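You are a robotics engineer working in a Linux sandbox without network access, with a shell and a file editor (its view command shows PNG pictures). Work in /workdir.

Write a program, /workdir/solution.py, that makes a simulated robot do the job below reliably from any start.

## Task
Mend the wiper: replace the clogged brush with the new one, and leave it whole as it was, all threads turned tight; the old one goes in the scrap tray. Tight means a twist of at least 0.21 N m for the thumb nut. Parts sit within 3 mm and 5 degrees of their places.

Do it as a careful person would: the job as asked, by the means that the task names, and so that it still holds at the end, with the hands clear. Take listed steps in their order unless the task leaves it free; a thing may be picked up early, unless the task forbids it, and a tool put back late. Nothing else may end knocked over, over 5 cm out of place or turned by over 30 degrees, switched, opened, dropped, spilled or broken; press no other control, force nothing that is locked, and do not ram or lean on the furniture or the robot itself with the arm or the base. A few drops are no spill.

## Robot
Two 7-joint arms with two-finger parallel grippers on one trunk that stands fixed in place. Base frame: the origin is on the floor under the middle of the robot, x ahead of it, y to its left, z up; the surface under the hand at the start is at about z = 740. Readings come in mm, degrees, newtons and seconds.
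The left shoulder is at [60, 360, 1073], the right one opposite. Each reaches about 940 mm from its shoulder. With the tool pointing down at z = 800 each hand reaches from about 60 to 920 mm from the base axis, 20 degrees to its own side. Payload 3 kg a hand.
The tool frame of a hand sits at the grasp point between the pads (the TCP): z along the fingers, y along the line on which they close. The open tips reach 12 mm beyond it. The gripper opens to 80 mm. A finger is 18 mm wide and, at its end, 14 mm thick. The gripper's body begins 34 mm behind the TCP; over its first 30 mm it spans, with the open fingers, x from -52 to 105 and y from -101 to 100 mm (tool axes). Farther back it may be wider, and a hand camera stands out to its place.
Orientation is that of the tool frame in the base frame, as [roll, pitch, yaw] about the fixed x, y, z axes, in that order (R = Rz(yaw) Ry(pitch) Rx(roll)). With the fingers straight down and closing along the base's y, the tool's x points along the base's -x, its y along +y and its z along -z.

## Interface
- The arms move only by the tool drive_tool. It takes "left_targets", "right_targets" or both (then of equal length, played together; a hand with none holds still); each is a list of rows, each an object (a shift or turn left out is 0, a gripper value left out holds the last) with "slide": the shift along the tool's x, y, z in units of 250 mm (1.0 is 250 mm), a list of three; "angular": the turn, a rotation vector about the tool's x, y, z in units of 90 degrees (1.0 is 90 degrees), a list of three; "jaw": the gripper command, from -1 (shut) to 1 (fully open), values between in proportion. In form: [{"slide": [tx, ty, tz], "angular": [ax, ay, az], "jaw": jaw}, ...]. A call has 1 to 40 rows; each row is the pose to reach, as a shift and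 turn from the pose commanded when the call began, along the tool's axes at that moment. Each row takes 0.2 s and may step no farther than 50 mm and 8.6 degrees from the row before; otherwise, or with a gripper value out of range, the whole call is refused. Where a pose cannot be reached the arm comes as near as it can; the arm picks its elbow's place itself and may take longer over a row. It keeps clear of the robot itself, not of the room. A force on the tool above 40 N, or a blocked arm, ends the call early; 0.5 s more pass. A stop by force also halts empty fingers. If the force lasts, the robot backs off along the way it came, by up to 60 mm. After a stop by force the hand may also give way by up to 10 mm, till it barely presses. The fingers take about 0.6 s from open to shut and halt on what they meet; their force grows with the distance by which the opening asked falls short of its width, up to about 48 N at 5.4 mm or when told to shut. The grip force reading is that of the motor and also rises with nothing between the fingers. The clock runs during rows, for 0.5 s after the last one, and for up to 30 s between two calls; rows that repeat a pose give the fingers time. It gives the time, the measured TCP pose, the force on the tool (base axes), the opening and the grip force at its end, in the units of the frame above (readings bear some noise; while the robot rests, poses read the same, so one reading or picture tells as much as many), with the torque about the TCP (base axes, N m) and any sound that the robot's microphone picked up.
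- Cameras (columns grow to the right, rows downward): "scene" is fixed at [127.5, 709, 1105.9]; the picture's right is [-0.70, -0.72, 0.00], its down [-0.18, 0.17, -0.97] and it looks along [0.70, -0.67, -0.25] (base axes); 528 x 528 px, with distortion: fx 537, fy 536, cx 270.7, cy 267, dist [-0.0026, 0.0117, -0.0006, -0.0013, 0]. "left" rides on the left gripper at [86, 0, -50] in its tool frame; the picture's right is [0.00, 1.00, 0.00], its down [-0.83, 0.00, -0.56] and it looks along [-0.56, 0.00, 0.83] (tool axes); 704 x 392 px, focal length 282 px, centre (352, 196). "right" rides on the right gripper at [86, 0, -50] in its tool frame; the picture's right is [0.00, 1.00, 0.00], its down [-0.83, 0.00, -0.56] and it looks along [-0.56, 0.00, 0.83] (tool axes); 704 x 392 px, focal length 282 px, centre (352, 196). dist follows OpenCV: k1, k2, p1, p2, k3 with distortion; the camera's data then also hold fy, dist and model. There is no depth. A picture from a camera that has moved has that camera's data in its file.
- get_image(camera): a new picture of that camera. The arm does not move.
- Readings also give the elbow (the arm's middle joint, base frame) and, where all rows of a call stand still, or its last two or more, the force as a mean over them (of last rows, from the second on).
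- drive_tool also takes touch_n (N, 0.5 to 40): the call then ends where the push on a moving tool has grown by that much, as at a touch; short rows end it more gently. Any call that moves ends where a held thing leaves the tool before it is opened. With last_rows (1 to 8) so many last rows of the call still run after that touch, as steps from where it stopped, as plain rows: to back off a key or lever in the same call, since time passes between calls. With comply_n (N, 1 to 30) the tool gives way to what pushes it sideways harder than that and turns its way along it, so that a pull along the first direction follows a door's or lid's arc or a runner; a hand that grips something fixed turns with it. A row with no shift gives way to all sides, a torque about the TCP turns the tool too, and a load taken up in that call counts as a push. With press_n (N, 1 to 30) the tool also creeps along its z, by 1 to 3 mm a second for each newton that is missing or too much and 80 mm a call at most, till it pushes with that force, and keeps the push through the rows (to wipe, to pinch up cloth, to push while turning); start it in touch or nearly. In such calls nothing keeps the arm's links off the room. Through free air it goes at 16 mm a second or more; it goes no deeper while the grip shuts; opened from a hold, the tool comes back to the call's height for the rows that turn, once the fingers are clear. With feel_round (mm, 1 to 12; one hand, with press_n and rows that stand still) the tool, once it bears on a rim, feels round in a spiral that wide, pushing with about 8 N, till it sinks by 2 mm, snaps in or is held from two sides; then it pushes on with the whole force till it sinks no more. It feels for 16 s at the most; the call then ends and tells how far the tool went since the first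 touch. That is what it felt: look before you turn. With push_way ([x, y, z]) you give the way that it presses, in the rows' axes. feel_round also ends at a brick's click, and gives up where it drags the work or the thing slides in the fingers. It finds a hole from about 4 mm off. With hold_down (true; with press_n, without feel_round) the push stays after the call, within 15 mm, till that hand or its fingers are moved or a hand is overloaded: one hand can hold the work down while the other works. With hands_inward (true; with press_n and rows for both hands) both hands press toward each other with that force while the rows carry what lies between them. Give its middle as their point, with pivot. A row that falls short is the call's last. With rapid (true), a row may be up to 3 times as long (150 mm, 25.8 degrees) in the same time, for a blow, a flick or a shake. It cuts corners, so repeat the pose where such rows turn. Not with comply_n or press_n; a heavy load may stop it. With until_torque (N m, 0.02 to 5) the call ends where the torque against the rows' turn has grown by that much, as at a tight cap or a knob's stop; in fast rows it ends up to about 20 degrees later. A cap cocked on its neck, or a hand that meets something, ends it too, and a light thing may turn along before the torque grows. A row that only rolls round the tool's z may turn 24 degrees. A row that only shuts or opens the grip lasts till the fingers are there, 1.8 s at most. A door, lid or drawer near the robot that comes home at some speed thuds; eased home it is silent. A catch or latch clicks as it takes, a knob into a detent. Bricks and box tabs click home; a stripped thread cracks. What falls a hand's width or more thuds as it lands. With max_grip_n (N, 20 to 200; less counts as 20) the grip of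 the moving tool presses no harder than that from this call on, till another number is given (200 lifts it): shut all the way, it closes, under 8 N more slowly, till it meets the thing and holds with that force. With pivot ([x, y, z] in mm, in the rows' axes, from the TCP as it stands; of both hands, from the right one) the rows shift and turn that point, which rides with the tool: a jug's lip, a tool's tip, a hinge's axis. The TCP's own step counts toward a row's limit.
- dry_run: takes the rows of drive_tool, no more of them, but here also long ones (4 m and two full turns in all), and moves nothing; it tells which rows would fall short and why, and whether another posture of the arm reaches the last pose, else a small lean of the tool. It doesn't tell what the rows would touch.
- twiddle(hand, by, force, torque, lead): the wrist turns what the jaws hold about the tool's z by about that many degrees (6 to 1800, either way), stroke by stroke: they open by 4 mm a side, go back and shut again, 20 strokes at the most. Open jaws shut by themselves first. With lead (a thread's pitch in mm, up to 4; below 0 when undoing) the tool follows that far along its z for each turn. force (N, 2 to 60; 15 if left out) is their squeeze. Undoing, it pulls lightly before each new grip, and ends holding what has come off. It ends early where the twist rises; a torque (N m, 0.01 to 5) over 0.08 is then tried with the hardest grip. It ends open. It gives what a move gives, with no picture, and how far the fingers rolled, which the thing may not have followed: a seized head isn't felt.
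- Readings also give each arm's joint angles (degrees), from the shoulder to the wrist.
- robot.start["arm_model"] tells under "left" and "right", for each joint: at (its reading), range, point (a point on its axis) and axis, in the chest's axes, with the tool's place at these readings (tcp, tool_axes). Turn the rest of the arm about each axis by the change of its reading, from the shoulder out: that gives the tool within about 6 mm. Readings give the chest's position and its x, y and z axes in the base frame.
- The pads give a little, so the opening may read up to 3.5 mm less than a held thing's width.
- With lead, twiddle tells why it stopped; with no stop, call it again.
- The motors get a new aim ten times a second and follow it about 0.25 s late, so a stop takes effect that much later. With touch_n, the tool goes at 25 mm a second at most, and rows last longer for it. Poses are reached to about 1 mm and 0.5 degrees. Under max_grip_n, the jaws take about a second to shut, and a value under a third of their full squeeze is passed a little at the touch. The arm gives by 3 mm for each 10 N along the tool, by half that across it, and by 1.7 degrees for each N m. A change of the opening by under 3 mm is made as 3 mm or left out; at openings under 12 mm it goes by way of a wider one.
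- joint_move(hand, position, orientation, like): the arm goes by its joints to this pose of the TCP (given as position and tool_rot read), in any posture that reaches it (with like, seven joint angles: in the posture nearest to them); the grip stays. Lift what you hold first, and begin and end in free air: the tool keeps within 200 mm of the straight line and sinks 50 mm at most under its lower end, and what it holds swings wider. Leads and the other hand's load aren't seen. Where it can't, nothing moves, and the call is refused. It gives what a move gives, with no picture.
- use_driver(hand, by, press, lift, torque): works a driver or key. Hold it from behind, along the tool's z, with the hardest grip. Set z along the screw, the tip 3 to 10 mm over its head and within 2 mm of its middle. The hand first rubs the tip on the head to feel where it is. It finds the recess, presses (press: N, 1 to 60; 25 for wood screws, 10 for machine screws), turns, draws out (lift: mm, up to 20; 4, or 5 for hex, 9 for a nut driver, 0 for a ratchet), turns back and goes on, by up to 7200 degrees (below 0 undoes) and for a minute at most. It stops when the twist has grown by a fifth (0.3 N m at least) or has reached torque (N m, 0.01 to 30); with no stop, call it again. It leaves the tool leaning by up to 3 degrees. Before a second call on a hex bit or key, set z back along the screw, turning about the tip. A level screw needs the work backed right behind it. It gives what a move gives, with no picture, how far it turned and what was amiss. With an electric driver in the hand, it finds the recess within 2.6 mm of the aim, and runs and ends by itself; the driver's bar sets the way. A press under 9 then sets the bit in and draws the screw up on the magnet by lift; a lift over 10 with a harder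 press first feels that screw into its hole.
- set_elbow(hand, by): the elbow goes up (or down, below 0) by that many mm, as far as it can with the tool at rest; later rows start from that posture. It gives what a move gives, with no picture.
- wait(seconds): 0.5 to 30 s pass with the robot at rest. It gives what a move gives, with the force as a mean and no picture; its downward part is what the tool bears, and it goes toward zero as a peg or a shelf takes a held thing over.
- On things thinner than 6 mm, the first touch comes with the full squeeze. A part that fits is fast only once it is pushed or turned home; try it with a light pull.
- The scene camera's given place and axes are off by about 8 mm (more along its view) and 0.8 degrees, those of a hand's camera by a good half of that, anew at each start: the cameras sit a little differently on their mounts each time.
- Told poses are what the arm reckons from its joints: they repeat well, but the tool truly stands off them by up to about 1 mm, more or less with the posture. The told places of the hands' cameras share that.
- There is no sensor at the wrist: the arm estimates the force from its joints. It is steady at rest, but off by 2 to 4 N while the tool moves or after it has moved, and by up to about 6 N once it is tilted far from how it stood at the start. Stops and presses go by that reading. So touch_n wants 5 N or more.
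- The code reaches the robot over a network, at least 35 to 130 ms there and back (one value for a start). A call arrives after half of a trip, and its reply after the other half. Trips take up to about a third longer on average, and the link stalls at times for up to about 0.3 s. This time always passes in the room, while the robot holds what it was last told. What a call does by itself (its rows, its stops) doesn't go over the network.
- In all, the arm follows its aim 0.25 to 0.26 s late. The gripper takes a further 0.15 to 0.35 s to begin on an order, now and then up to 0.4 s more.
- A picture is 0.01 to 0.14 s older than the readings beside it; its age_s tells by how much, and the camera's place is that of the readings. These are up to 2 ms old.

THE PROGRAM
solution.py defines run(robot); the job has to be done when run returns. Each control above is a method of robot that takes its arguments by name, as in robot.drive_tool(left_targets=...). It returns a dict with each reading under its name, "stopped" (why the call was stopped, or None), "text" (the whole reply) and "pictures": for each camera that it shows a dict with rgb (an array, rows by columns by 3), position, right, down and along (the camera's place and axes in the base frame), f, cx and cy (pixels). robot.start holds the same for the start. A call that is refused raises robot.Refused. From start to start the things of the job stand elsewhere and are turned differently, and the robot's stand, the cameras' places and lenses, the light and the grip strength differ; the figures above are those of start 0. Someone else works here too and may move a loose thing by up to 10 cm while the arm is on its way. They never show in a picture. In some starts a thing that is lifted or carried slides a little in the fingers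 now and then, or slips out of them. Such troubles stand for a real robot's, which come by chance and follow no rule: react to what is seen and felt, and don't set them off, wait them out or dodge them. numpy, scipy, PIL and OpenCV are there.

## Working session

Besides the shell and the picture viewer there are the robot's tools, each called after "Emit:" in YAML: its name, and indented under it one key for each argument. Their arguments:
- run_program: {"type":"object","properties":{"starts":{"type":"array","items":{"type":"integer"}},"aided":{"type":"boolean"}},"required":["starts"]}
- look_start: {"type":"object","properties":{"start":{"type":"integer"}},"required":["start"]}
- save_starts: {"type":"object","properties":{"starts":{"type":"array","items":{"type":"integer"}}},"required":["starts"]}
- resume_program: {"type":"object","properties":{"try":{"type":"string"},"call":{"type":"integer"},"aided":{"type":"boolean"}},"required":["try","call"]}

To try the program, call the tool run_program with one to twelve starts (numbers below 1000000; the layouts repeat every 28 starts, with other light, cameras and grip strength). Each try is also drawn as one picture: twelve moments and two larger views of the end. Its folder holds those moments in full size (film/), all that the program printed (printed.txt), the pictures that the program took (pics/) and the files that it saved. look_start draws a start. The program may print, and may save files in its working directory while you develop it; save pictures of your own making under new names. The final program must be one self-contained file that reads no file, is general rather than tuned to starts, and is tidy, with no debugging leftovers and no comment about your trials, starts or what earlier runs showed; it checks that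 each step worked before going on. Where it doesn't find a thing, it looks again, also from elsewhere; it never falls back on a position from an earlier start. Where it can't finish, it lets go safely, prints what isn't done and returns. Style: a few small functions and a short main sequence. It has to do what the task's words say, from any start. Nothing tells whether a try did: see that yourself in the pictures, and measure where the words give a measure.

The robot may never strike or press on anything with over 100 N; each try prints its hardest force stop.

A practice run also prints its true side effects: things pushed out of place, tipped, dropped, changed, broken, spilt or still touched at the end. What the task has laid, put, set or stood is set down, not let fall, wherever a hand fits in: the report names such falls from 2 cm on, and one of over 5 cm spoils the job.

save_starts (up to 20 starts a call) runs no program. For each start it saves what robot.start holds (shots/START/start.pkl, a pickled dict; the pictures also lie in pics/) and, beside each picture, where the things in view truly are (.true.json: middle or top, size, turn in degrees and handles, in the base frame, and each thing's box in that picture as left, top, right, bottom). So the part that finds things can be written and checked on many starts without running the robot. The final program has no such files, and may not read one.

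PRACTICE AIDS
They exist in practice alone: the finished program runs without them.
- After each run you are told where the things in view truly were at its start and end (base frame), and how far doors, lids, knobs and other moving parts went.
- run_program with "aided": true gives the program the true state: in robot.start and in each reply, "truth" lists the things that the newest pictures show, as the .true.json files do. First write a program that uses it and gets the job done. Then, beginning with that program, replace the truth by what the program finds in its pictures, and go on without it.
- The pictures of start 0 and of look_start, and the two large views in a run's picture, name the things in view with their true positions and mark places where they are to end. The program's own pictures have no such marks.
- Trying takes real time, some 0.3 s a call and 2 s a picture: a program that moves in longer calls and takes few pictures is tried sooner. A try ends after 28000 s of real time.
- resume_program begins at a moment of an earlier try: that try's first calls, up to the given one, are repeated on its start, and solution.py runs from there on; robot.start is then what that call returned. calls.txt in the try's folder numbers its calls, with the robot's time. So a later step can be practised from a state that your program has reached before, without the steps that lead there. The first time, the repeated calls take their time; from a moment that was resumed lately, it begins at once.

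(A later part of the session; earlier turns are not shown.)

```bash
cd /workdir; grep -E "DROP|PRINT|recover|grasp|dropoff|=====" runs/018_start43/log.txt | sed -E "s/ +/ /g; s/\[ /[/g" | cut -c1-170 | head -120
```

```text
 65 ===== remove thumb nut 36
 182 DROP thumb nut dt 2.3 [702. 62.2 914.7]
 183 PRINT Trouble: the thumb nut slipped out of the fingers.
 187 #24 recover>sight wiper OK [0.74] [744.39 -50.21 739.38 0.17 0.02 0. ] err [-0.6 -0.2 -0.6]
 198 #27 recover thumb nut no [0.7 0.69 0.69]
 198 #27 recover thumb nut OK [0.7 0.69 0.69] [704.94 55.2 738.5 130.74 6.99 -2.38] err [0.9 -0.8 -1.5]
 198 grasp thumb nut [0.53 0.58 -5.86 0. -10. 0. ] 27 tool [703.15 57.16 758.7 -80.35 -14.81 5.73] cpu 20
 249 ===== remove thumb nut -36
 373 DROP thumb nut dt 2.5 [675. 27.7 915. ]
 375 PRINT Trouble: the thumb nut slipped out of the fingers.
 379 #40 recover>sight wiper OK [0.69] [744.48 -48.87 739.91 0.28 0.07 -0.01] err [-0.5 1.1 -0.1]
 390 #43 recover thumb nut OK [0.77 0.76 0.76] [631.1 23.51 733.51 0.4 -2.24 -1.52] err [0.1 0.5 -6.5]
 403 grasp thumb nut [-0.23 -0.16 -5.99 -0. 0. 0. ] 27 tool [630.53 23.89 754. 0.4 -2.24 -1.52] cpu 1
 427 ===== remove finger guard 0
 446 DROP finger guard dt 5.8 [623.2 281.6 820.7]
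 447 PRINT Trouble: the finger guard slipped out of the fingers.
 454 #49 recover>sight wiper OK [0.66] [744.21 -50.59 739.43 0.13 0.07 -0.01] err [-0.8 -0.6 -0.6]
 467 #52 recover finger guard OK [0.86 0.86 0.85] [648.36 282.93 748.82 179.9 -3.13 179.88] err [-5.6 -0.1 4.8]
 467 PRINT Trouble: there is no room for the fingers at the finger guard.
 492 #53 recover>sight wiper OK [0.66] [744.53 -50.29 739.62 0.23 0.07 -0.01] err [-0.5 -0.3 -0.4]
 505 #56 recover finger guard OK [0.86 0.86 0.86] [648.59 282.87 748. 179.87 -1.96 -179.94] err [-5.4 -0.1 4. ]
 505 PRINT Trouble: there is no room for the fingers at the finger guard.
 530 #57 recover>sight wiper OK [0.68] [744.48 -50.32 739.67 0.26 0.07 -0.01] err [-0.5 -0.3 -0.3]
 541 #60 recover finger guard OK [0.86 0.86 0.86] [648.52 282.73 747.95 179.96 -2.27 179.66] err [-5.5 -0.3 3.9]
 541 PRINT Trouble: there is no room for the fingers at the finger guard.
 565 #61 recover>sight wiper OK [0.67] [744.19 -50.41 739.48 0.32 0.07 -0.01] err [-0.8 -0.4 -0.5]
 578 #64 recover finger guard OK [0.86 0.86 0.86] [648.4 283.34 748.28 179.63 -2.45 -179.35] err [-5.6 0.3 4.3]
 578 PRINT Trouble: there is no room for the fingers at the finger guard.
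 603 #65 recover>sight wiper OK [0.66] [744.66 -50.38 739.72 0.23 0.07 -0.01] err [-0.3 -0.4 -0.3]
 617 #68 recover finger guard OK [0.86 0.86 0.86] [648.55 282.62 748.3 -179.96 -2.59 179.57] err [-5.5 -0.4 4.3]
 617 PRINT Trouble: there is no room for the fingers at the finger guard.
 640 #69 recover>sight wiper OK [0.65] [744.63 -50.45 739.51 0.21 0.07 -0.02] err [-0.4 -0.4 -0.5]
 652 #72 recover finger guard OK [0.86 0.86 0.86] [648.17 282.78 748.8 179.89 -3. 179.97] err [-5.8 -0.2 4.8]
 652 PRINT Trouble: there is no room for the fingers at the finger guard.
 676 #73 recover>sight wiper OK [0.67] [744.38 -50.35 739.44 0.19 0.07 -0.02] err [-0.6 -0.3 -0.6]
 689 #76 recover finger guard OK [0.86 0.86 0.86] [648.49 283.21 748.08 179.67 -2.43 -179.44] err [-5.5 0.2 4.1]
 689 PRINT Trouble: there is no room for the fingers at the finger guard.
 689 PRINT FAILED remove finger guard it failed again and again
 689 ===== remove spacer sleeve 36
 720 DROP spacer sleeve dt 2.3 [745.7 -13.9 887.3]
 721 PRINT Trouble: the spacer sleeve slipped out of the fingers.
 728 #78 recover>sight wiper OK [0.67] [744.81 -50.31 739.53 0.24 0.07 -0.02] err [-0.2 -0.3 -0.5]
 796 ===== remove spacer sleeve -36
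 814 DROP spacer sleeve dt 2.4 [744.5 -86.1 887.6]
 816 PRINT Trouble: the spacer sleeve slipped out of the fingers.
 821 #83 recover>sight wiper OK [0.56] [744.49 -49.48 739.84 0.28 0.07 -0.02] err [-0.5 0.5 -0.2]
 833 dropoff spacer sleeve [0. -0. 0.8 90. 0. 0. ] tool [663.92 140.7 760.17 90.16 -0. 0. ] cpu 1
 841 dropoff spacer sleeve [0. 0. 0.8 90. 0. 0. ] tool [664.69 142.81 759.25 90.27 0.92 -0.38] cpu 1
 850 ===== remove clogged brush 0
 874 DROP clogged brush dt 5.8 [782.4 -344.9 890.4]
 875 PRINT Trouble: the clogged brush slipped out of the fingers.
 885 #88 recover>sight wiper OK [0.66] [744.48 -49.22 740.08 0.39 0. -0. ] err [-0.5 0.8 0.1]
 899 #91 recover clogged brush OK [0.84 0.84 0.84] [811.08 -344.89 743.22 0.22 -0.44 -0.24] err [0.6 1.1 -0.8]
 899 grasp clogged brush [0.7 0.01 -1.87 -0. 0. 0. ] 49.5 tool [781.46 -344.94 760.29 -179.69 20.44 0.26] cpu 0
 934 ===== install new brush 0
 943 grasp new brush [0.34 -0. -0.94 -0. 0. 0. ] 49.5 tool [812.13 169.4 760.26 -172.27 20. -0. ] cpu 0
 965 DROP new brush dt 3.7 [742.5 58.5 915.8]
 966 PRINT Trouble: the new brush slipped out of the fingers.
 976 #96 recover>sight wiper OK [0.69] [744.37 -50.73 740.04 0.26 0. -0. ] err [-0.6 -0.7 0. ]
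 989 #99 recover new brush OK [0.75 0.75 0.75] [800.18 98.87 750.82 -0.12 5.67 -6.65] err [-1.3 -1.1 -3.2]
 989 grasp new brush [1.04 0. 0.09 0. -10. 0. ] 49.5 tool [773.36 100.73 769.02 -178.96 4.26 6.64] cpu 1
1034 ===== install spacer sleeve 36
1055 DROP spacer sleeve dt 1.8 [693.8 176.6 880.9]
1057 PRINT Trouble: the spacer sleeve slipped out of the fingers.
1062 #106 recover>sight wiper OK [0.64] [744.54 -50.43 739.97 0.15 0. -0. ] err [-0.5 -0.4 -0. ]
1075 #109 recover spacer sleeve OK [0.8 0.79 0.79] [692.91 174.26 742.68 -4.78 0.4 0. ] err [-0.1 -0.7 -1.3]
1126 ===== install spacer sleeve -36
1148 DROP spacer sleeve dt 4.9 [725.4 -28.5 915.7]
1149 PRINT Trouble: the spacer sleeve slipped out of the fingers.
1153 #120 recover>sight wiper OK [0.68] [744.61 -49.3 740.19 0.27 0. 0. ] err [-0.4 0.7 0.2]
1166 #123 recover spacer sleeve no [0.41 0.36 0.34]
1166 #123 recover spacer sleeve no [0.41 0.36 0.34]
1185 #126 recover spacer sleeve no [0.39 0.32 0.32]
1185 #126 recover spacer sleeve no [0.39 0.32 0.32]
1185 PRINT Trouble: the spacer sleeve is not to be seen.
1194 #127 recover>sight wiper OK [0.68] [744.7 -49.28 739.71 0.41 0. 0. ] err [-0.3 0.7 -0.3]
1207 #130 recover spacer sleeve no [0.45 0.39 0.39]
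1207 #130 recover spacer sleeve no [0.45 0.39 0.39]
1227 #133 recover spacer sleeve no [0.47 0.4 0.38]
1227 #133 recover spacer sleeve no [0.47 0.4 0.38]
1227 PRINT Trouble: the spacer sleeve is not to be seen.
1236 #134 recover>sight wiper OK [0.67] [744.8 -49.27 739.9 0.33 0. 0. ] err [-0.2 0.7 -0.1]
1248 #137 recover spacer sleeve no [0.53 0.41 0.38]
1248 #137 recover spacer sleeve OK [0.53 0.41 0.38] [745.21 -91.58 752.57 26.83 63.94 -156.55] err [0.2 -76.6 -69.4]
1248 PRINT Trouble: there is no room for the fingers at the spacer sleeve.
1271 #138 recover>sight wiper OK [0.68] [744.56 -49.25 739.96 0.42 0. 0. ] err [-0.4 0.8 -0. ]
1283 #141 recover spacer sleeve no [0.55 0.45 0.38]
1283 #141 recover spacer sleeve OK [0.55 0.45 0.38] [712.15 -27.93 806.26 -124.08 77.79 -35.73] err [-32.8 -12.9 -15.7]
1283 PRINT Trouble: there is no room for the fingers at the spacer sleeve.
1317 #142 recover>sight wiper OK [0.69] [744.61 -49.41 740.03 0.35 0. -0. ] err [-0.4 0.6 0. ]
1329 #145 recover spacer sleeve no [0.43 0.37 0.36]
1329 #145 recover spacer sleeve no [0.43 0.37 0.36]
1349 #148 recover spacer sleeve no [0.44 0.43 0.33]
1349 #148 recover spacer sleeve no [0.44 0.43 0.33]
1349 PRINT Trouble: the spacer sleeve is not to be seen.
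1358 #149 recover>sight wiper OK [0.67] [744.44 -49.03 740.15 0.39 0. -0. ] err [-0.6 1. 0.2]
1371 #152 recover spacer sleeve no [0.61 0.41 0.39]
1371 #152 recover spacer sleeve OK [0.61 0.41 0.39] [739.47 -68.58 774.53 37.34 62.97 -144.88] err [-5.5 -53.6 -47.5]
1371 PRINT Trouble: there is no room for the fingers at the spacer sleeve.
1405 #153 recover>sight wiper OK [0.68] [744.63 -49.38 740.05 0.41 0.01 -0. ] err [-0.4 0.6 0.1]
1417 #156 recover spacer sleeve no [0.44 0.44 0.43]
1417 #156 recover spacer sleeve no [0.44 0.44 0.43]
1437 #159 recover spacer sleeve no [0.56 0.44 0.36]
1437 #159 recover spacer sleeve OK [0.56 0.44 0.36] [806.92 -307.48 745.36 6.13 55.03 3.1 ] err [61.9 -292.5 -76.6]
1437 PRINT Trouble: there is no room for the fingers at the spacer sleeve.
1437 PRINT FAILED install spacer sleeve it failed again and again
1437 PRINT Stopped: it failed again and again. Not done: put on the spacer sleeve; put on the finger guard; put on the thumb nut; put on the thumb nut.
```

```bash
cd /workdir; for s in 29 37 41 43; do echo == $s; ls -l --time-style=full-iso runs/018_start$s | awk '{print $7, $9}' | sort | sed -n '2p;$p' ; ls runs/018_start$s | grep -v pkl; ls -l --time-style=full-iso runs/018_start$s | awk '{print $7, $9}' | sort | tail -4; done; dmesg 2>/dev/null | tail -20
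```

```text
== 29
22:00:58.679684298 solution.py
22:34:11.791845625 p083_recover.pkl
log.txt
pics
printed.txt
solution.py
22:20:57.687812131 p082_recover.pkl
22:22:19.283815573 log.txt
22:23:17.059818010 pics
22:34:11.791845625 p083_recover.pkl
== 37
22:00:57.879191586 solution.py
22:13:12.687792518 log.txt
log.txt
pics
printed.txt
solution.py
22:12:40.875778068 p080_recover.pkl
22:12:43.781132866 pics
22:12:43.870519490 p081_recover.pkl
22:13:12.687792518 log.txt
== 41
22:00:57.345049664 solution.py
22:15:39.959798730 log.txt
log.txt
pics
printed.txt
solution.py
22:15:20.455902988 p080_recover.pkl
22:15:23.343353623 pics
22:15:23.459798034 p081_recover.pkl
22:15:39.959798730 log.txt
== 43
00:00:00.000000000 calls.txt
22:47:14.687878646 film
calls.txt
film
film.png
log.txt
pics
printed.txt
solution.py
22:46:06.163566140 p159_recover.pkl
22:46:32.087876850 printed.txt
22:46:44.351877367 log.txt
22:47:14.687878646 film
```

```bash
cd /workdir; for s in 29 37 41; do echo == $s; grep -E "DROP|PRINT|recover (th|fi|sp|cl|ne)|grasp|dropoff" runs/018_start$s/log.txt | sed -E "s/ +/ /g; s/\[ /[/g" | cut -c1-150 | uniq | head -40; done
```

```text
== 29
 188 DROP thumb nut dt 3.3 [632.7 276.2 915.8]
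 189 PRINT Trouble: the thumb nut slipped out of the fingers.
 205 #27 recover thumb nut OK [0.76 0.76 0.76] [648.94 248.47 743.35 3.41 0.92 0.14] err [-0.1 0.5 -0.7]
 357 DROP thumb nut dt 3.7 [606.1 240.9 889.4]
 359 PRINT Trouble: the thumb nut slipped out of the fingers.
 378 #43 recover thumb nut OK [0.75 0.75 0.75] [606.64 241.92 743.16 -4.39 1.27 0.26] err [-0.4 0.9 -0.8]
 394 PRINT Trouble: the thumb nut slipped out of the fingers.
 414 #48 recover thumb nut OK [0.75 0.75 0.75] [607.03 246.92 743.01 2.16 1.53 0.53] err [-1. 0.9 -1. ]
 458 DROP finger guard dt 2.4 [689.8 133.8 916.2]
 459 PRINT Trouble: the finger guard slipped out of the fingers.
 476 #56 recover finger guard OK [0.82 0.82 0.82] [651.4 211.21 756.25 100.87 16.25 -179.83] err [-2.2 10.2 24.3]
 476 PRINT Trouble: there is no room for the fingers at the finger guard.
 522 #60 recover finger guard OK [0.81 0.8 0.8 ] [652.83 205.32 757.82 -79.1 -15.43 179.45] err [-0.7 4.3 25.8]
 522 PRINT Trouble: there is no room for the fingers at the finger guard.
 552 #64 recover finger guard OK [0.8 0.8 0.8] [652.83 205.43 757.67 -79.12 -16.11 179.79] err [-0.7 4.4 25.7]
 552 PRINT Trouble: there is no room for the fingers at the finger guard.
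 583 #68 recover finger guard OK [0.81 0.8 0.8 ] [652.86 205.49 757.51 -79.12 -16.14 179.76] err [-0.7 4.4 25.5]
 583 PRINT Trouble: there is no room for the fingers at the finger guard.
 613 #72 recover finger guard OK [0.81 0.81 0.81] [651.82 211.32 756.1 100.88 16.21 -179.63] err [-1.8 10.3 24.1]
 613 PRINT Trouble: there is no room for the fingers at the finger guard.
 657 #76 recover finger guard OK [0.81 0.81 0.81] [651.51 211.19 756.07 100.85 16.19 -179.87] err [-2.1 10.1 24.1]
 657 PRINT Trouble: there is no room for the fingers at the finger guard.
 702 #80 recover finger guard OK [0.81 0.81 0.8 ] [650.74 211.26 756.12 100.87 16.81 179.46] err [-2.8 10.2 24.1]
 702 PRINT Trouble: there is no room for the fingers at the finger guard.
 702 PRINT FAILED remove finger guard it failed again and again
 743 dropoff spacer sleeve [-0. -0. 7.3 -0. 0. -0. ] tool [695.03 276.75 766.93 -0.05 0. -0. ] cpu 1
 750 DROP spacer sleeve dt 4.6 [724.1 162. 915.1]
 753 PRINT Trouble: the spacer sleeve slipped out of the fingers.
== 37
 185 DROP thumb nut dt 4.9 [635. 225.5 815.1]
 186 PRINT Trouble: the thumb nut slipped out of the fingers.
 203 #28 recover thumb nut OK [0.73 0.73 0.73] [634.95 226.78 743.8 -70.05 2.34 -1.74] err [-1.1 -0.2 -0.2]
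 353 DROP thumb nut dt 3.1 [605.3 190.7 915.6]
 354 PRINT Trouble: the thumb nut slipped out of the fingers.
 372 #44 recover thumb nut OK [0.73 0.73 0.73] [611.92 180.09 742.61 -5. -0.69 -0.18] err [-0.1 -0.9 -1.4]
 380 grasp thumb nut [-0.01 -0.01 -1. 0. 0. -0. ] 27 tool [611.75 180.15 758.11 10.01 -0.62 -0.35] cpu 2
 394 PRINT Trouble: the thumb nut slipped out of the fingers.
 409 #49 recover thumb nut no [0.72 0.72 0.71]
 409 #49 recover thumb nut OK [0.72 0.72 0.71] [635.56 225.23 766.14 -178.27 0.85 177.94] err [-0.4 -0.8 22.1]
 409 grasp thumb nut [3.86 0. 10.6 180. -40. 180. ] 27 tool [639.46 225.49 762.29 3.44 39.12 2.65] cpu 11
 475 PRINT Trouble: the thumb nut is not to be seen.
 490 #65 recover thumb nut no [0.73 0.73 0.73]
 490 #65 recover thumb nut OK [0.73 0.73 0.73] [635.32 225.32 766.21 178.32 0.29 178.75] err [-0.7 -0.7 22.2]
 490 grasp thumb nut [4.24 -0. 10.24 180. -45. 180. ] 27 tool [631.1 225.53 761.93 177.06 45.28 -1.78] cpu 10
 529 PRINT Trouble: the thumb nut is not to be seen.
 544 #73 recover thumb nut no [0.73 0.73 0.73]
 544 #73 recover thumb nut OK [0.73 0.73 0.73] [635.72 225.56 766.04 -171.12 -0.96 -179.96] err [-0.3 -0.4 22. ]
 544 grasp thumb nut [3.86 0. 10.6 -180. -40. -180. ] 27 tool [639.47 226.14 762.08 8.85 40.96 -0.05] cpu 12
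 572 dropoff thumb nut [-8.66 0. 21.85 180. 72. 180. ] tool [601.8 190.63 768.12 -0.01 -32. -0. ] cpu 1
 578 dropoff thumb nut [-8.57 0. 20.61 -179.9 78. -179.89] tool [603.7 191.13 768.81 -0.05 -33.12 -0.02] cpu 1
 603 DROP finger guard dt 2.5 [690.2 82.8 915. ]
 604 PRINT Trouble: the finger guard slipped out of the fingers.
 622 #81 recover finger guard no [0.38 0.37 0.35]
== 41
 176 DROP thumb nut dt 4.4 [635.1 225.1 814.8]
 177 PRINT Trouble: the thumb nut slipped out of the fingers.
 195 #27 recover thumb nut OK [0.77 0.77 0.77] [633.63 224.23 742.75 3.2 2.15 0.94] err [-0.4 0.2 -1.3]
 344 DROP thumb nut dt 1.5 [744. -35.9 915.4]
 346 PRINT Trouble: the thumb nut slipped out of the fingers.
 375 PRINT Trouble: the thumb nut does not come off.
 433 DROP finger guard dt 2.5 [691.7 79.9 914.8]
 434 PRINT Trouble: the finger guard slipped out of the fingers.
 451 #52 recover finger guard OK [0.79 0.79 0.79] [639.56 160.76 755.88 95.92 16.23 180. ] err [-1.7 9.7 23.9]
 451 PRINT Trouble: there is no room for the fingers at the finger guard.
 495 #56 recover finger guard OK [0.8 0.8 0.8] [640.72 154.93 757.3 -84.07 -16.17 -179.94] err [-0.6 3.9 25.3]
 495 PRINT Trouble: there is no room for the fingers at the finger guard.
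 524 #60 recover finger guard OK [0.8 0.8 0.79] [640.78 154.92 757.37 -84.09 -16.17 -179.92] err [-0.5 3.9 25.4]
 524 PRINT Trouble: there is no room for the fingers at the finger guard.
 554 #64 recover finger guard OK [0.8 0.8 0.79] [640.7 155.03 757.29 -84.12 -16.22 -179.95] err [-0.6 4. 25.3]
 554 PRINT Trouble: there is no room for the fingers at the finger guard.
 583 #68 recover finger guard OK [0.8 0.8 0.79] [640.54 155.05 757.34 -84.11 -16.17 -179.86] err [-0.8 4. 25.3]
 583 PRINT Trouble: there is no room for the fingers at the finger guard.
 613 #72 recover finger guard OK [0.81 0.8 0.79] [640.61 154.95 757.18 -84.12 -16.1 -179.87] err [-0.7 3.9 25.2]
 613 PRINT Trouble: there is no room for the fingers at the finger guard.
 644 #76 recover finger guard OK [0.81 0.81 0.79] [640.64 154.97 757.34 -84.05 -16.17 179.84] err [-0.7 4. 25.3]
 644 PRINT Trouble: there is no room for the fingers at the finger guard.
 644 PRINT FAILED remove finger guard it failed again and again
 670 dropoff spacer sleeve [0. -0. 3.3 -0. 0. -0. ] tool [695.48 226.4 762.64 0.01 -0. -0. ] cpu 0
 674 DROP spacer sleeve dt 4.2 [696.4 225.2 915.9]
 675 PRINT Trouble: the spacer sleeve slipped out of the fingers.
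 690 #81 recover spacer sleeve no [0.65 0.65 0.65]
 690 #81 recover spacer sleeve OK [0.65 0.65 0.65] [664.04 250. 754.65 160.81 82.86 -96.55] err [2. 10. 8.7]
```

```bash
cd /workdir; grep -l "slipped\|left the tool" runs/*/log.txt runs/*/printed.txt 2>/dev/null | grep -v 018_; for f in $(ls runs/*/log.txt | grep -v 018_); do grep -H -B2 -A9 "left the tool" $f | sed -E "s/ +/ /g; s/\[ /[/g; s#runs/##; s#/log.txt##" | grep -E "left the tool|PRINT|recover|go take" | cut -c1-210; done | head -70
```

```text
runs/009_start0/log.txt
runs/009_start2/log.txt
runs/015_start1/log.txt
runs/016_start43/log.txt
runs/016_start45/log.txt
runs/017_start43/log.txt
runs/007_start0/printed.txt
runs/007_start2/printed.txt
runs/007_start20/printed.txt
runs/007_start23/printed.txt
runs/007_start6/printed.txt
runs/007_start8/printed.txt
runs/015_start1/printed.txt
runs/016_start43/printed.txt
runs/016_start45/printed.txt
runs/017_start43/printed.txt
009_start0: >> stopped in row 2 (left hand): the held thing left the tool; the commanded pose is now the measured one
009_start2: >> stopped in row 5 (right hand): the held thing left the tool; the commanded pose is now the measured one
015_start1- 483 go take [817.58 364.51 757.94] off [-0.28 -0.24 -0.16 0.52 -0.1 0.01] F [-0.2, 1.0, 1.5] str 623
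015_start1- 486 go take [817.4 364.7 778. ] off [-1.4 0.4 2.26 0. -0.1 0. ] F [0.8, 0.5, -3.5] str 619
015_start1: 488 >> ['stopped in row 4 (left hand): the held thing left the tool; the commanded pose is now the measured one'] F [1.6, 0.1, -2.5] at [817.0, 364.8, 910.1] w 0.0
015_start1- 488 PRINT Trouble: the new brush slipped out of the fingers.
015_start1- 496 #57 recover>track>sight wiper OK [0.68] [729.05 38.6 738.79 0.34] err [0.1 0.6 -1.2]
015_start1- 502 #59 recover>sight new brush no [0.]
015_start1- 502 #59 recover>sight new brush OK [0.75 0.6 0.44] [793.35 362. 742.05 -15.18] err [0.4 -1. -8.9]
015_start1- 516 PRINT Trouble: something is in the way of the fingers at the new brush.
015_start1- 527 #61 recover>track>sight wiper OK [0.66] [728.97 38.62 739.06 0.37] err [-0. 0.6 -0.9]
016_start43- 405 go take [715.74 -49.31 825.13] off [0.43 -0.6 0.19 -0. 0.17 -0.3 ] F [1.2, 1.4, -0.1] str 584
016_start43: 408 >> ['stopped in row 3 (right hand): the held thing left the tool; the commanded pose is now the measured one'] F [0.8, 1.6, -1.2] at [716.5, -49.6, 844.7] w 37.4
016_start43- 408 PRINT Trouble: the clogged brush slipped out of the fingers.
016_start43- 418 #49 recover>track>sight wiper no [0.39]
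016_start43- 418 #49 recover>track>sight wiper no [0.39 0.17 0.17]
016_start43- 422 #50 recover>track>sight wiper no [0.43]
016_start43- 422 #50 recover>track>sight wiper OK [0.43 0.26 0.16] [744.35 -48.98 740.26 0.57] err [-0.7 1. 0.3]
016_start43- 437 go take [715.34 -49.25 825.06] off [0.15 -0.35 -0.52 0.01 0.1 0.1 ] F [0.0, 2.5, 0.0] str 583
016_start43: 441 >> ['stopped in row 4 (right hand): the held thing left the tool; the commanded pose is now the measured one'] F [0.5, 1.7, -2.5] at [714.9, -48.9, 855.8] w 37.4
016_start43- 441 PRINT Trouble: the clogged brush slipped out of the fingers.
016_start43- 451 #53 recover>track>sight wiper no [0.4]
016_start43- 451 #53 recover>track>sight wiper no [0.4 0.21 0.19]
016_start43- 454 #54 recover>track>sight wiper no [0.46]
016_start43- 454 #54 recover>track>sight wiper OK [0.46 0.29 0.18] [744.46 -48.6 740.71 0.44] err [-0.5 1.4 0.7]
016_start45- 449 go take [819.44 315.22 757.57] off [0.86 1.17 -0.14 0.26 0.4 -0.2 ] F [-0.6, 0.1, 1.1] str 627
016_start45- 452 go take [820.2 314.4 778.2] off [0.33 -0.46 -0.09 -0. -0.1 0.1 ] F [-0.2, 0.8, -0.6] str 622
016_start45: 453 >> ['stopped in row 4 (left hand): the held thing left the tool; the commanded pose is now the measured one'] F [0.7, -0.1, 0.3] at [819.8, 315.5, 883.8] w 2.9
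016_start45- 453 PRINT Trouble: the new brush slipped out of the fingers.
016_start45- 463 #53 recover>track>sight wiper OK [0.71] [744.28 0.09 738.84 0.1 ] err [-0.7 0.1 -1.2]
016_start45- 467 #55 recover>sight new brush no [0.11]
016_start45- 467 #55 recover>sight new brush OK [0.87 0.74 0.53] [831.52 302.72 741.34 7.64] err [0.2 -0.4 -2.7]
016_start45- 480 go take [801.86 299.05 757.39] off [0.66 0.22 -0.3 -0.09 0.2 -0.27] F [-0.5, -0.7, 1.2] str 611
016_start45- 483 go take [802.3 298.5 777.8] off [-0.2 -0.42 0.14 -0. 0. 0.1 ] F [-0.6, -0.1, -1.5] str 607
017_start43- 297 go take [744.81 -84.8 868.63] off [-0.09 -0.2 0.23 -0.11 -0.04 0.05] F [0.3, 1.1, 0.0] str 650
017_start43- 300 go take [744.8 -85. 888.3] off [-0.1 0.1 -0.4 0.1 0. 0. ] F [0.5, 1.3, -1.5] str 650
017_start43: 302 >> ['heard: thud', 'stopped in row 6 (right hand): the held thing left the tool; the commanded pose is now the measured one'] F [0.1, 0.6, -1.2] at [625.4, 106.9, 914.4] w 0.0
017_start43- 302 PRINT Trouble: the thumb nut slipped out of the fingers.
017_start43- 306 #34 recover>sight wiper OK [0.7] [744.54 -48.98 740.11 0.2 0.05 -0. ] err [-0.5 1. 0.1]
017_start43- 317 #37 recover thumb nut OK [0.73 0.73 0.73] [635.9 157.91 743.12 -3.07 0.37 -1.15] err [-0.1 0.9 -0.9]
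017_start43- 328 go take>use [520. -440. 1000.] off [0.1 -0.3 4.5 0.2 0.2 -0.2] F [0.1, 1.0, 0.3] str 402
017_start43- 336 go take [636.74 155.67 756.61] off [-0.33 -0.42 -0.28 -0.14 -0.09 0.01] F [1.2, -1.3, 0.9] str 535
017_start43- 339 go take [636. 155.7 776.8] off [-0.1 0.96 0.68 -0. 0. 0.1 ] F [-1.1, -0.7, -2.5] str 532
```

```bash
cd /workdir; for s in 0 2; do grep -B14 -A6 "left the tool" runs/009_start$s/log.txt | sed -E "s/ +/ /g; s/\[ /[/g" | cut -c1-200; echo; done; cat runs/009_start2/printed.txt | tail -5; ls runs/009_start2 | head -30; for s in 0 2 6 8 20 23; do grep -i "slip" runs/007_start$s/printed.txt | head -2; done
```

```text
go [743.7 63.4 870.1] -> [743.7 63.5 870.2] [-179.9, 0.1, -155.4] F [-1.6 -1.9 -0.9] T [0.11 -0.14 0.03] w 36.5 0.0 t 228.6
go [743.4 63. 869. ] -> [743.1 64. 868.5] [-179.9, -0.1, 94.6] F [-1.2 -3.2 -0.8] T [0.34 -0.07 0.02] w 36.5 0.0 t 232.0
go [743.4 63. 869. ] -> [743.3 63.9 868.6] [-179.9, -0.1, 94.7] F [-0.3 -2.7 -1. ] T [0.28 -0.11 0.07] w 26.9 48.0 t 233.3
go [743.4 63. 870. ] -> [742.9 63.3 869.4] [-180.0, -0.3, -155.0] F [-2.6 -0.8 -1.6] T [0.05 -0.11 0. ] w 26.6 47.9 t 236.7
 >> stopped in row 1 (left hand): the force on the tool changed by as much as was asked; the commanded pose now lies on the row's line, as far along as the tool got
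go [743.4 63. 888. ] -> [743. 63.5 869.7] [-179.9, -0.3, -155.2] F [-1.2 -2.1 -0.9] T [0.18 -0.04 -0.04] w 26.6 47.8 t 237.7
## snap 17 nut_grip [743. 63.5 869.7]
 TRUE thumb nut [610.0, 323.0, 752.0] -133.0 0
 TRUE thumb nut [743.0, 64.0, 862.0] -48.0 0
 TRUE wiper block [744.0, 99.0, 802.0] -91.0 0
go [743. 63.5 869.7] -> [743. 63.4 869.5] [-179.9, -0.3, -155.2] F [-1.1 -2.2 -0.8] T [0.18 -0.04 -0.04] w 36.5 0.0 t 239.0
go [743.4 63. 869. ] -> [743.7 63. 868.5] [179.7, -0.1, 94.7] F [-0.6 -1.1 -1.6] T [0.11 -0.01 -0.1 ] w 36.5 0.0 t 242.4
go [743.4 63. 869. ] -> [743.6 63.1 868.7] [179.7, -0.1, 94.9] F [-0.7 -1.4 -1.3] T [0.15 0.03 -0.11] w 26.9 48.7 t 243.7
go [743.4 63. 870. ] -> [743.7 63.2 869.9] [180.0, 0.2, -155.0] F [0. -1.8 -0.3] T [0.18 -0.01 0.05] w 26.9 47.7 t 247.1
 >> stopped in row 2 (left hand): the held thing left the tool; the commanded pose is now the measured one
go [743.4 63. 888. ] -> [743.7 63.2 888.3] [-180.0, 0.3, -155.2] F [-1.1 -1.2 -1.2] T [0.13 -0.1 0.06] w 0.0 37.4 t 248.4
## snap 18 nut_grip [743.7 63.2 888.3]
 TRUE thumb nut [610.0, 323.0, 752.0] -133.0 0
 TRUE thumb nut [743.0, 63.0, 862.0] 42.0 0
 TRUE wiper block [744.0, 99.0, 802.0] -91.0 0
go [743.7 63.2 888.3] -> [743.8 63.2 888.3] [-180.0, 0.3, -155.1] F [-1.1 -1.3 -1.2] T [0.14 -0.1 0.05] w 35.8 0.2 t 249.6

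## snap 36 cal [682.9 -1.1 909.8]
 TRUE wiper block [743.0, -1.0, 802.0] -91.0 0
go [723. -1. 895.] -> [722.6 -1.2 895. ] [-179.9, -0.1, 179.8] F [-3.6 0.7 2.4] T [-0.08 -0.37 0.19] w 80.1 0.1 t 294.6
## snap 37 cal [722.6 -1.2 895. ]
 TRUE wiper block [743.0, -1.0, 802.0] -91.0 0
go [723. -1. 915.] -> [722.6 -1.7 914.5] [-179.8, 0.0, 179.8] F [0.3 2.9 2.2] T [-0.38 0.11 0.16] w 80.1 0.0 t 295.4
go [718. -1. 915.] -> [717.9 -1.3 914.6] [179.8, -0.1, -89.9] F [-1.3 1.3 3.3] T [-0.13 -0.16 0.1 ] w 80.1 0.1 t 298.6
go [713. -1. 915.] -> [713.4 -1.1 914.3] [179.9, -19.8, 0.0] F [-0.5 0.7 0.8] T [-0.22 -0.01 -0.04] w 70.0 0.0 t 301.6
## snap 38 old_over [713.4 -1.1 914.3]
 TRUE clogged brush [728.0, 0.0, 816.0] -91.0 0
go [714. 0. 820.] -> [7.139e+02 -2.000e-01 8.199e+02] [179.9, -19.8, -0.2] F [-1.7 -0.2 2.7] T [0.02 -0.08 0.18] w 70.0 0.0 t 306.0
go [714. 0. 820.] -> [7.139e+02 -4.000e-01 8.199e+02] [179.9, -19.8, -0.2] F [-1.9 -0.2 2.7] T [0.03 -0.07 0.18] w 49.5 43.6 t 307.9
## snap 39 old_grip [7.139e+02 -4.000e-01 8.199e+02]
 TRUE clogged brush [728.0, 0.0, 816.0] -91.0 0
 >> stopped in row 5 (right hand): the held thing left the tool; the commanded pose is now the measured one
go [714. 0. 880.] -> [7.137e+02 -4.000e-01 8.674e+02] [179.9, -19.9, -0.2] F [0.1 2.9 3.2] T [-0.38 0.22 -0.02] w 39.6 0.1 t 310.3
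go [7.137e+02 -4.000e-01 8.824e+02] -> [7.133e+02 -8.000e-01 8.813e+02] [179.9, -19.8, -0.2] F [-1.8 1.4 0.6] T [-0.29 -0.13 -0.01] w 0.0 31.1 t 311.1
## snap 40 old_held [7.133e+02 -8.000e-01 8.813e+02]
 TRUE orange flap bar [765.0, -1.0, 794.0] -91.0 0
 TRUE spacer bar [744.0, 0.0, 804.0] -91.0 0
 TRUE clogged brush [728.0, -1.0, 816.0] -91.0 0

STOP lost at old_held
calls.txt
film
film.png
log.txt
lost.pkl
p001_cal.pkl
p002_cal.pkl
p003_cal.pkl
p004_cal.pkl
p005_cal.pkl
p006_nut_over.pkl
p007_nut_grip.pkl
p008_nut_grip.pkl
p009_nut_held.pkl
p010_nut_held2.pkl
p011_nut_put.pkl
p012_nut_over.pkl
p013_nut_grip.pkl
p014_nut_grip.pkl
p015_nut_held.pkl
p016_nut_held2.pkl
p017_nut_put.pkl
p018_guard_over.pkl
p019_guard_grip.pkl
p020_guard_held.pkl
p021_guard_held2.pkl
p022_guard_put.pkl
p023_sleeve_over.pkl
p024_sleeve_grip.pkl
p025_sleeve_held.pkl
```

```bash
cd /workdir; cat dev/off.py dev/ds.py dev/pk.py; cat dev/t29.py
```

```text
# offline harness: a Job without a robot
import sys,pickle,glob,time,types,numpy as np
src=''.join(open('/workdir/dev/%s.py'%n).read() for n in('vis','arm','job'))
S=types.ModuleType('S');sys.modules['S']=S;exec(compile(src,'S','exec'),S.__dict__)
globals().update({k:v for k,v in S.__dict__.items() if not k.startswith('__')})
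np.set_printoptions(suppress=True,precision=2,linewidth=170)
def six(P): return np.r_[P[:3,3],Rotation.from_matrix(P[:3,:3]).as_euler('ZYX',degrees=True)]
def mkjob(y0=0):
    r=types.SimpleNamespace(start=pickle.load(open('/workdir/shots/0/start.pkl','rb')));r.start.setdefault('stopped',None)
    j=Job(r);j.wiper.place=pose(745,y0,740)
    for t,p in zip(j.trays,(pose(650,y0+270,740),pose(795,y0-300,740),pose(830,y0+290,740))): t.place=p
    j.new.place=pose(845,y0+290,744)
    return j
def loadv(f):
    d=pickle.load(open(f,'rb'));v=View(d['pic'],d['tool'],d['mount'],d['width']);v.rgb=d['pic']['rgb'];v.name=f
    T=d.get('truth') or [];v.truth=T['things'] if isinstance(T,dict) else T
    return v
import pickle, glob, numpy as np, cv2
from vis import *
np.set_printoptions(suppress=True, precision=2, linewidth=170)
STARTS=[0,1,2,3,6,8,12,19,20,23]
import os,json
HE=pickle.load(open('/workdir/dev/he.pkl','rb'))
def told(p):
    T=pose(*p['position']);T[:3,:3]=Rotation.from_matrix(np.transpose([p[n] for n in('right','down','along')])).as_matrix();return T
NOM=pose(86.2,0,-50.45,yaw=90,roll=-34.2)
def nominal(s,side): return pose(88.93,0,-48.48,yaw=90,roll=-34.2) if (s,side)==(12,'right') else NOM
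def load(f,mount=None):
    d=pickle.load(open(f,'rb'));s=int(f.split('_start')[1].split('/')[0]);N=nominal(s,d.get('side'))
    v=View(d['pic'],d.get('tool',told(d['pic'])@inv(N)),d.get('mount',N) if mount is None else mount,d['width']); v.truth=d.get('truth') or []; v.side=d.get('side'); v.name=f; v.rgb=d['pic']['rgb']; v.d=d;v.width=d['width'];v.nom=N
    if isinstance(v.truth,dict): v.truth=v.truth['things']
    return v
def shot(s,side):
    d=pickle.load(open('/workdir/shots/%d/start.pkl'%s,'rb'));p=d['pictures'][side]
    v=View(p,told(p)@inv(NOM),NOM,80); v.rgb=p['rgb']; v.name='%d/%s'%(s,side); v.side=side;v.width=80
    T=json.load(open('/workdir/shots/%d/pics/000_%s.true.json'%(s,side))); v.truth=T['things'] if isinstance(T,dict) else T
    return v
def loadc(f,s):
    v=load(f)
    if (s,v.side) not in HE: return None
    v.camera=v.tool@HE[s,v.side];return v
def files(s,pat='*',run='009'): return sorted(glob.glob('/workdir/runs/%s_start%d/p*_%s.pkl'%(run,s,pat)))
def true(v,name,near=None):
    c=[t for t in v.truth if t['name']==name]
    if near is not None: c.sort(key=lambda t:np.linalg.norm(np.array(t['centre'][:2])-near[:2]))
    return c[0] if c else None
def draw(v,items,sc=3,crop=None):
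    im=cv2.resize(v.rgb[:,:,::-1],None,fx=sc,fy=sc,interpolation=cv2.INTER_CUBIC)
    allp=[]
    for k,(solids,place,*cov) in enumerate(items):
        p,n=v.behind(*(cov[0] if cov else ())).edges(solids,place)
        uv=v.pixels(place,p); uv=np.c_[uv.real,uv.imag]; allp.append(uv)
        for u in uv: cv2.circle(im,tuple(np.round(((u+.5)*sc-.5)*16).astype(int)),16,[(0,0,255),(0,255,0),(255,0,0),(255,0,255)][k%4],-1,cv2.LINE_AA,4)
    if crop is None:
        a=np.vstack(allp+[np.zeros((0,2))])
        crop=(*np.maximum(a.min(0)-12,0),*(a.max(0)+12)) if len(a) else (0,0,704,392)
    a,b,c,d=(np.array(crop)*sc).astype(int)
    im=np.ascontiguousarray(im[b:d,a:c][::-1,::-1])
    cv2.putText(im,'/'.join(v.name.split('/')[-2:]),(5,14),0,0.45,(0,255,255),1)
    return im
def mont(ims,cols,out='/tmp/a.png'):
    H=max(i.shape[0] for i in ims);W=max(i.shape[1] for i in ims)
    ims=[cv2.copyMakeBorder(i,0,H-i.shape[0],0,W-i.shape[1],0) for i in ims]
    while len(ims)%cols: ims.append(np.zeros_like(ims[0]))
    cv2.imwrite(out,np.vstack([np.hstack(ims[i:i+cols]) for i in range(0,len(ims),cols)]))
def tpose(t):
    n=t['name'];P=pose(*t['centre'],t['yaw']+90)
    return P@pose(*{'wiper block':(0,0,-62),'brush':(15.5,0,-6),'clogged brush':(15.5,0,-6),'finger guard':(3,0,-13),'thumb nut':(0,0,-8),'spacer sleeve':(0,0,-10),'parts tray':(0,0,-6),'scrap tray':(0,0,-15)}[n])
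SOL={'brush':BRUSH,'clogged brush':BRUSH,'finger guard':GUARD,'thumb nut':NUT,'spacer sleeve':SLEEVE}
SEAT={'brush':70,'clogged brush':70,'finger guard':102.2,'thumb nut':106.8,'spacer sleeve':82.1}
def scene(v):
    W=tpose(true(v,'wiper block'));sol=list(BODY);held=None
    for t in v.truth:
        if t['name'] not in SOL: continue
        P=tpose(t);q=(inv(W)@P)[:3,3]
        isheld=v.width<60 and np.linalg.norm(np.array(t['centre'])-v.tool[:3,3])<(35 if 'guard' in t['name'] or 'brush' in t['name'] else 14) and any(k in v.name for k in('grip','held','hover','_in','pick','tight')) and t['name'].split()[-1] in v.name.replace('old','brush').replace('new','brush')
        if isheld: held=t
        elif abs(q[0])<3 and abs(q[1])<40 and abs(q[2]-SEAT[t['name']])<2.5:
            sol+=moved(SOL[t['name']],[0,36*np.round(q[1]/36),SEAT[t['name']]])
    return W,sol,held
def six(P): return np.r_[P[:3,3],Rotation.from_matrix(P[:3,:3]).as_euler('ZYX',degrees=True)]
import sys,cv2,numpy as np,pickle
# usage: pk.py out scale cols crop(x0,y0,x1,y1 or -) files...
out,sc,cols,crop=sys.argv[1],float(sys.argv[2]),int(sys.argv[3]),sys.argv[4]
ims=[]
for f in sys.argv[5:]:
    im=(pickle.load(open(f,'rb'))['pic']['rgb'][:,:,::-1] if f.endswith('pkl') else cv2.imread(f))
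    if im.shape[:2]==(392,704): im=im[::-1,::-1]
    if crop!='-':
        a,b,c,d=map(int,crop.split(','));im=im[b:d,a:c]
    im=cv2.resize(np.ascontiguousarray(im),None,fx=sc,fy=sc,interpolation=cv2.INTER_CUBIC)
    cv2.putText(im,'/'.join(f.replace('/pics','').split('/')[-2:]),(5,14),0,0.45,(0,0,255),1); ims.append(im)
H=max(i.shape[0] for i in ims);W=max(i.shape[1] for i in ims)
ims=[cv2.copyMakeBorder(i,0,H-i.shape[0],0,W-i.shape[1],0) for i in ims]
while len(ims)%cols: ims.append(np.zeros_like(ims[0]))
cv2.imwrite(out,np.vstack([np.hstack(ims[i:i+cols]) for i in range(0,len(ims),cols)]))
from off import *
j=mkjob(0);h=j.hand
for part in (*j.nuts,j.guard,*j.sleeves): part.place=part.laid();part.height=None
for part,gone in ((j.sleeves[0],[]),(j.guard,j.sleeves),(j.nuts[0],[j.guard]),(j.nuts[1],j.nuts[:1])):
  for g in gone: g.height=g.seat
  for tilt in part.tilts[1:]:
    for yaw in (0,90,180):
      part.place=part.laid()@pose(yaw=yaw)@resting(part.solids,pose(pitch=tilt))
      t=time.time();h.load=None
      try: g,w=j.choose_grasp(part)
      except Mishap as m: print(part.name,tilt,yaw,m);continue
      h.load,h.grip,h.span=part,inv(g),w;T=j.choose_drop_off(part)
      print(part.name,tilt,yaw,'pick',six(part.place@g@DOWN)[2:],w,'lay',six(T@DOWN)[2:],'tilt %.0f'%np.degrees(np.arccos(min(1,(T@h.grip)[2,2]))),'%.1f'%(time.time()-t))
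  part.place=part.laid()
```

```bash
cd /workdir; export OMP_NUM_THREADS=1 OPENBLAS_NUM_THREADS=1; python dev/pk.py /tmp/a.png 1 2 - runs/018_start37/p077* runs/018_start37/p078* runs/018_start37/p079* runs/018_start37/p080* runs/018_start29/p082* runs/018_start29/p083*; ls runs/018_start37 | sed -n '70,84p'; awk '$1>=590' runs/018_start37/log.txt | sed -E "s/ +/ /g; s/\[ /[/g" | cut -c1-200
```

```text
p069_take-approach-track.pkl
p070_recover.pkl
p071_recover.pkl
p072_recover.pkl
p073_recover.pkl
p074_take-approach.pkl
p075_lay.pkl
p076_lay.pkl
p077_take-approach.pkl
p078_recover.pkl
p079_recover.pkl
p080_recover.pkl
p081_recover.pkl
pics
printed.txt
 595 #77 take>approach>track>sight wiper OK [0.66] [743.53 -0.6 739.7 -0.79] err [-0.5 0.4 -0.3]
 595 #77 gauge finger guard 0.77 102.60 tcp [-31.91 -0.68 160.5 ]
 598 go take [711.89 -0.26 863.34] off [-0.65 -0.1 -0.1 -0.32 -0. -0.15] F [0.5, -2.6, -0.4] str 638
 601 go take [712. 0.3 892.72] off [0.48 -0.2 0.12 -0.1 0. -0.08] F [-1.0, -2.1, -2.8] str 638
 603 DROP finger guard dt 2.5 [690.2 82.8 915. ]
 604 PRINT Trouble: the finger guard slipped out of the fingers.
 609 #78 recover>sight wiper no [0.24]
 609 #78 recover>sight wiper no [0.24 0.11 0.11]
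 609 #78 gauge finger guard 0.11 False tcp [-39.82 0.32 189.98]
 622 #81 recover finger guard no [0.38 0.37 0.35]
```

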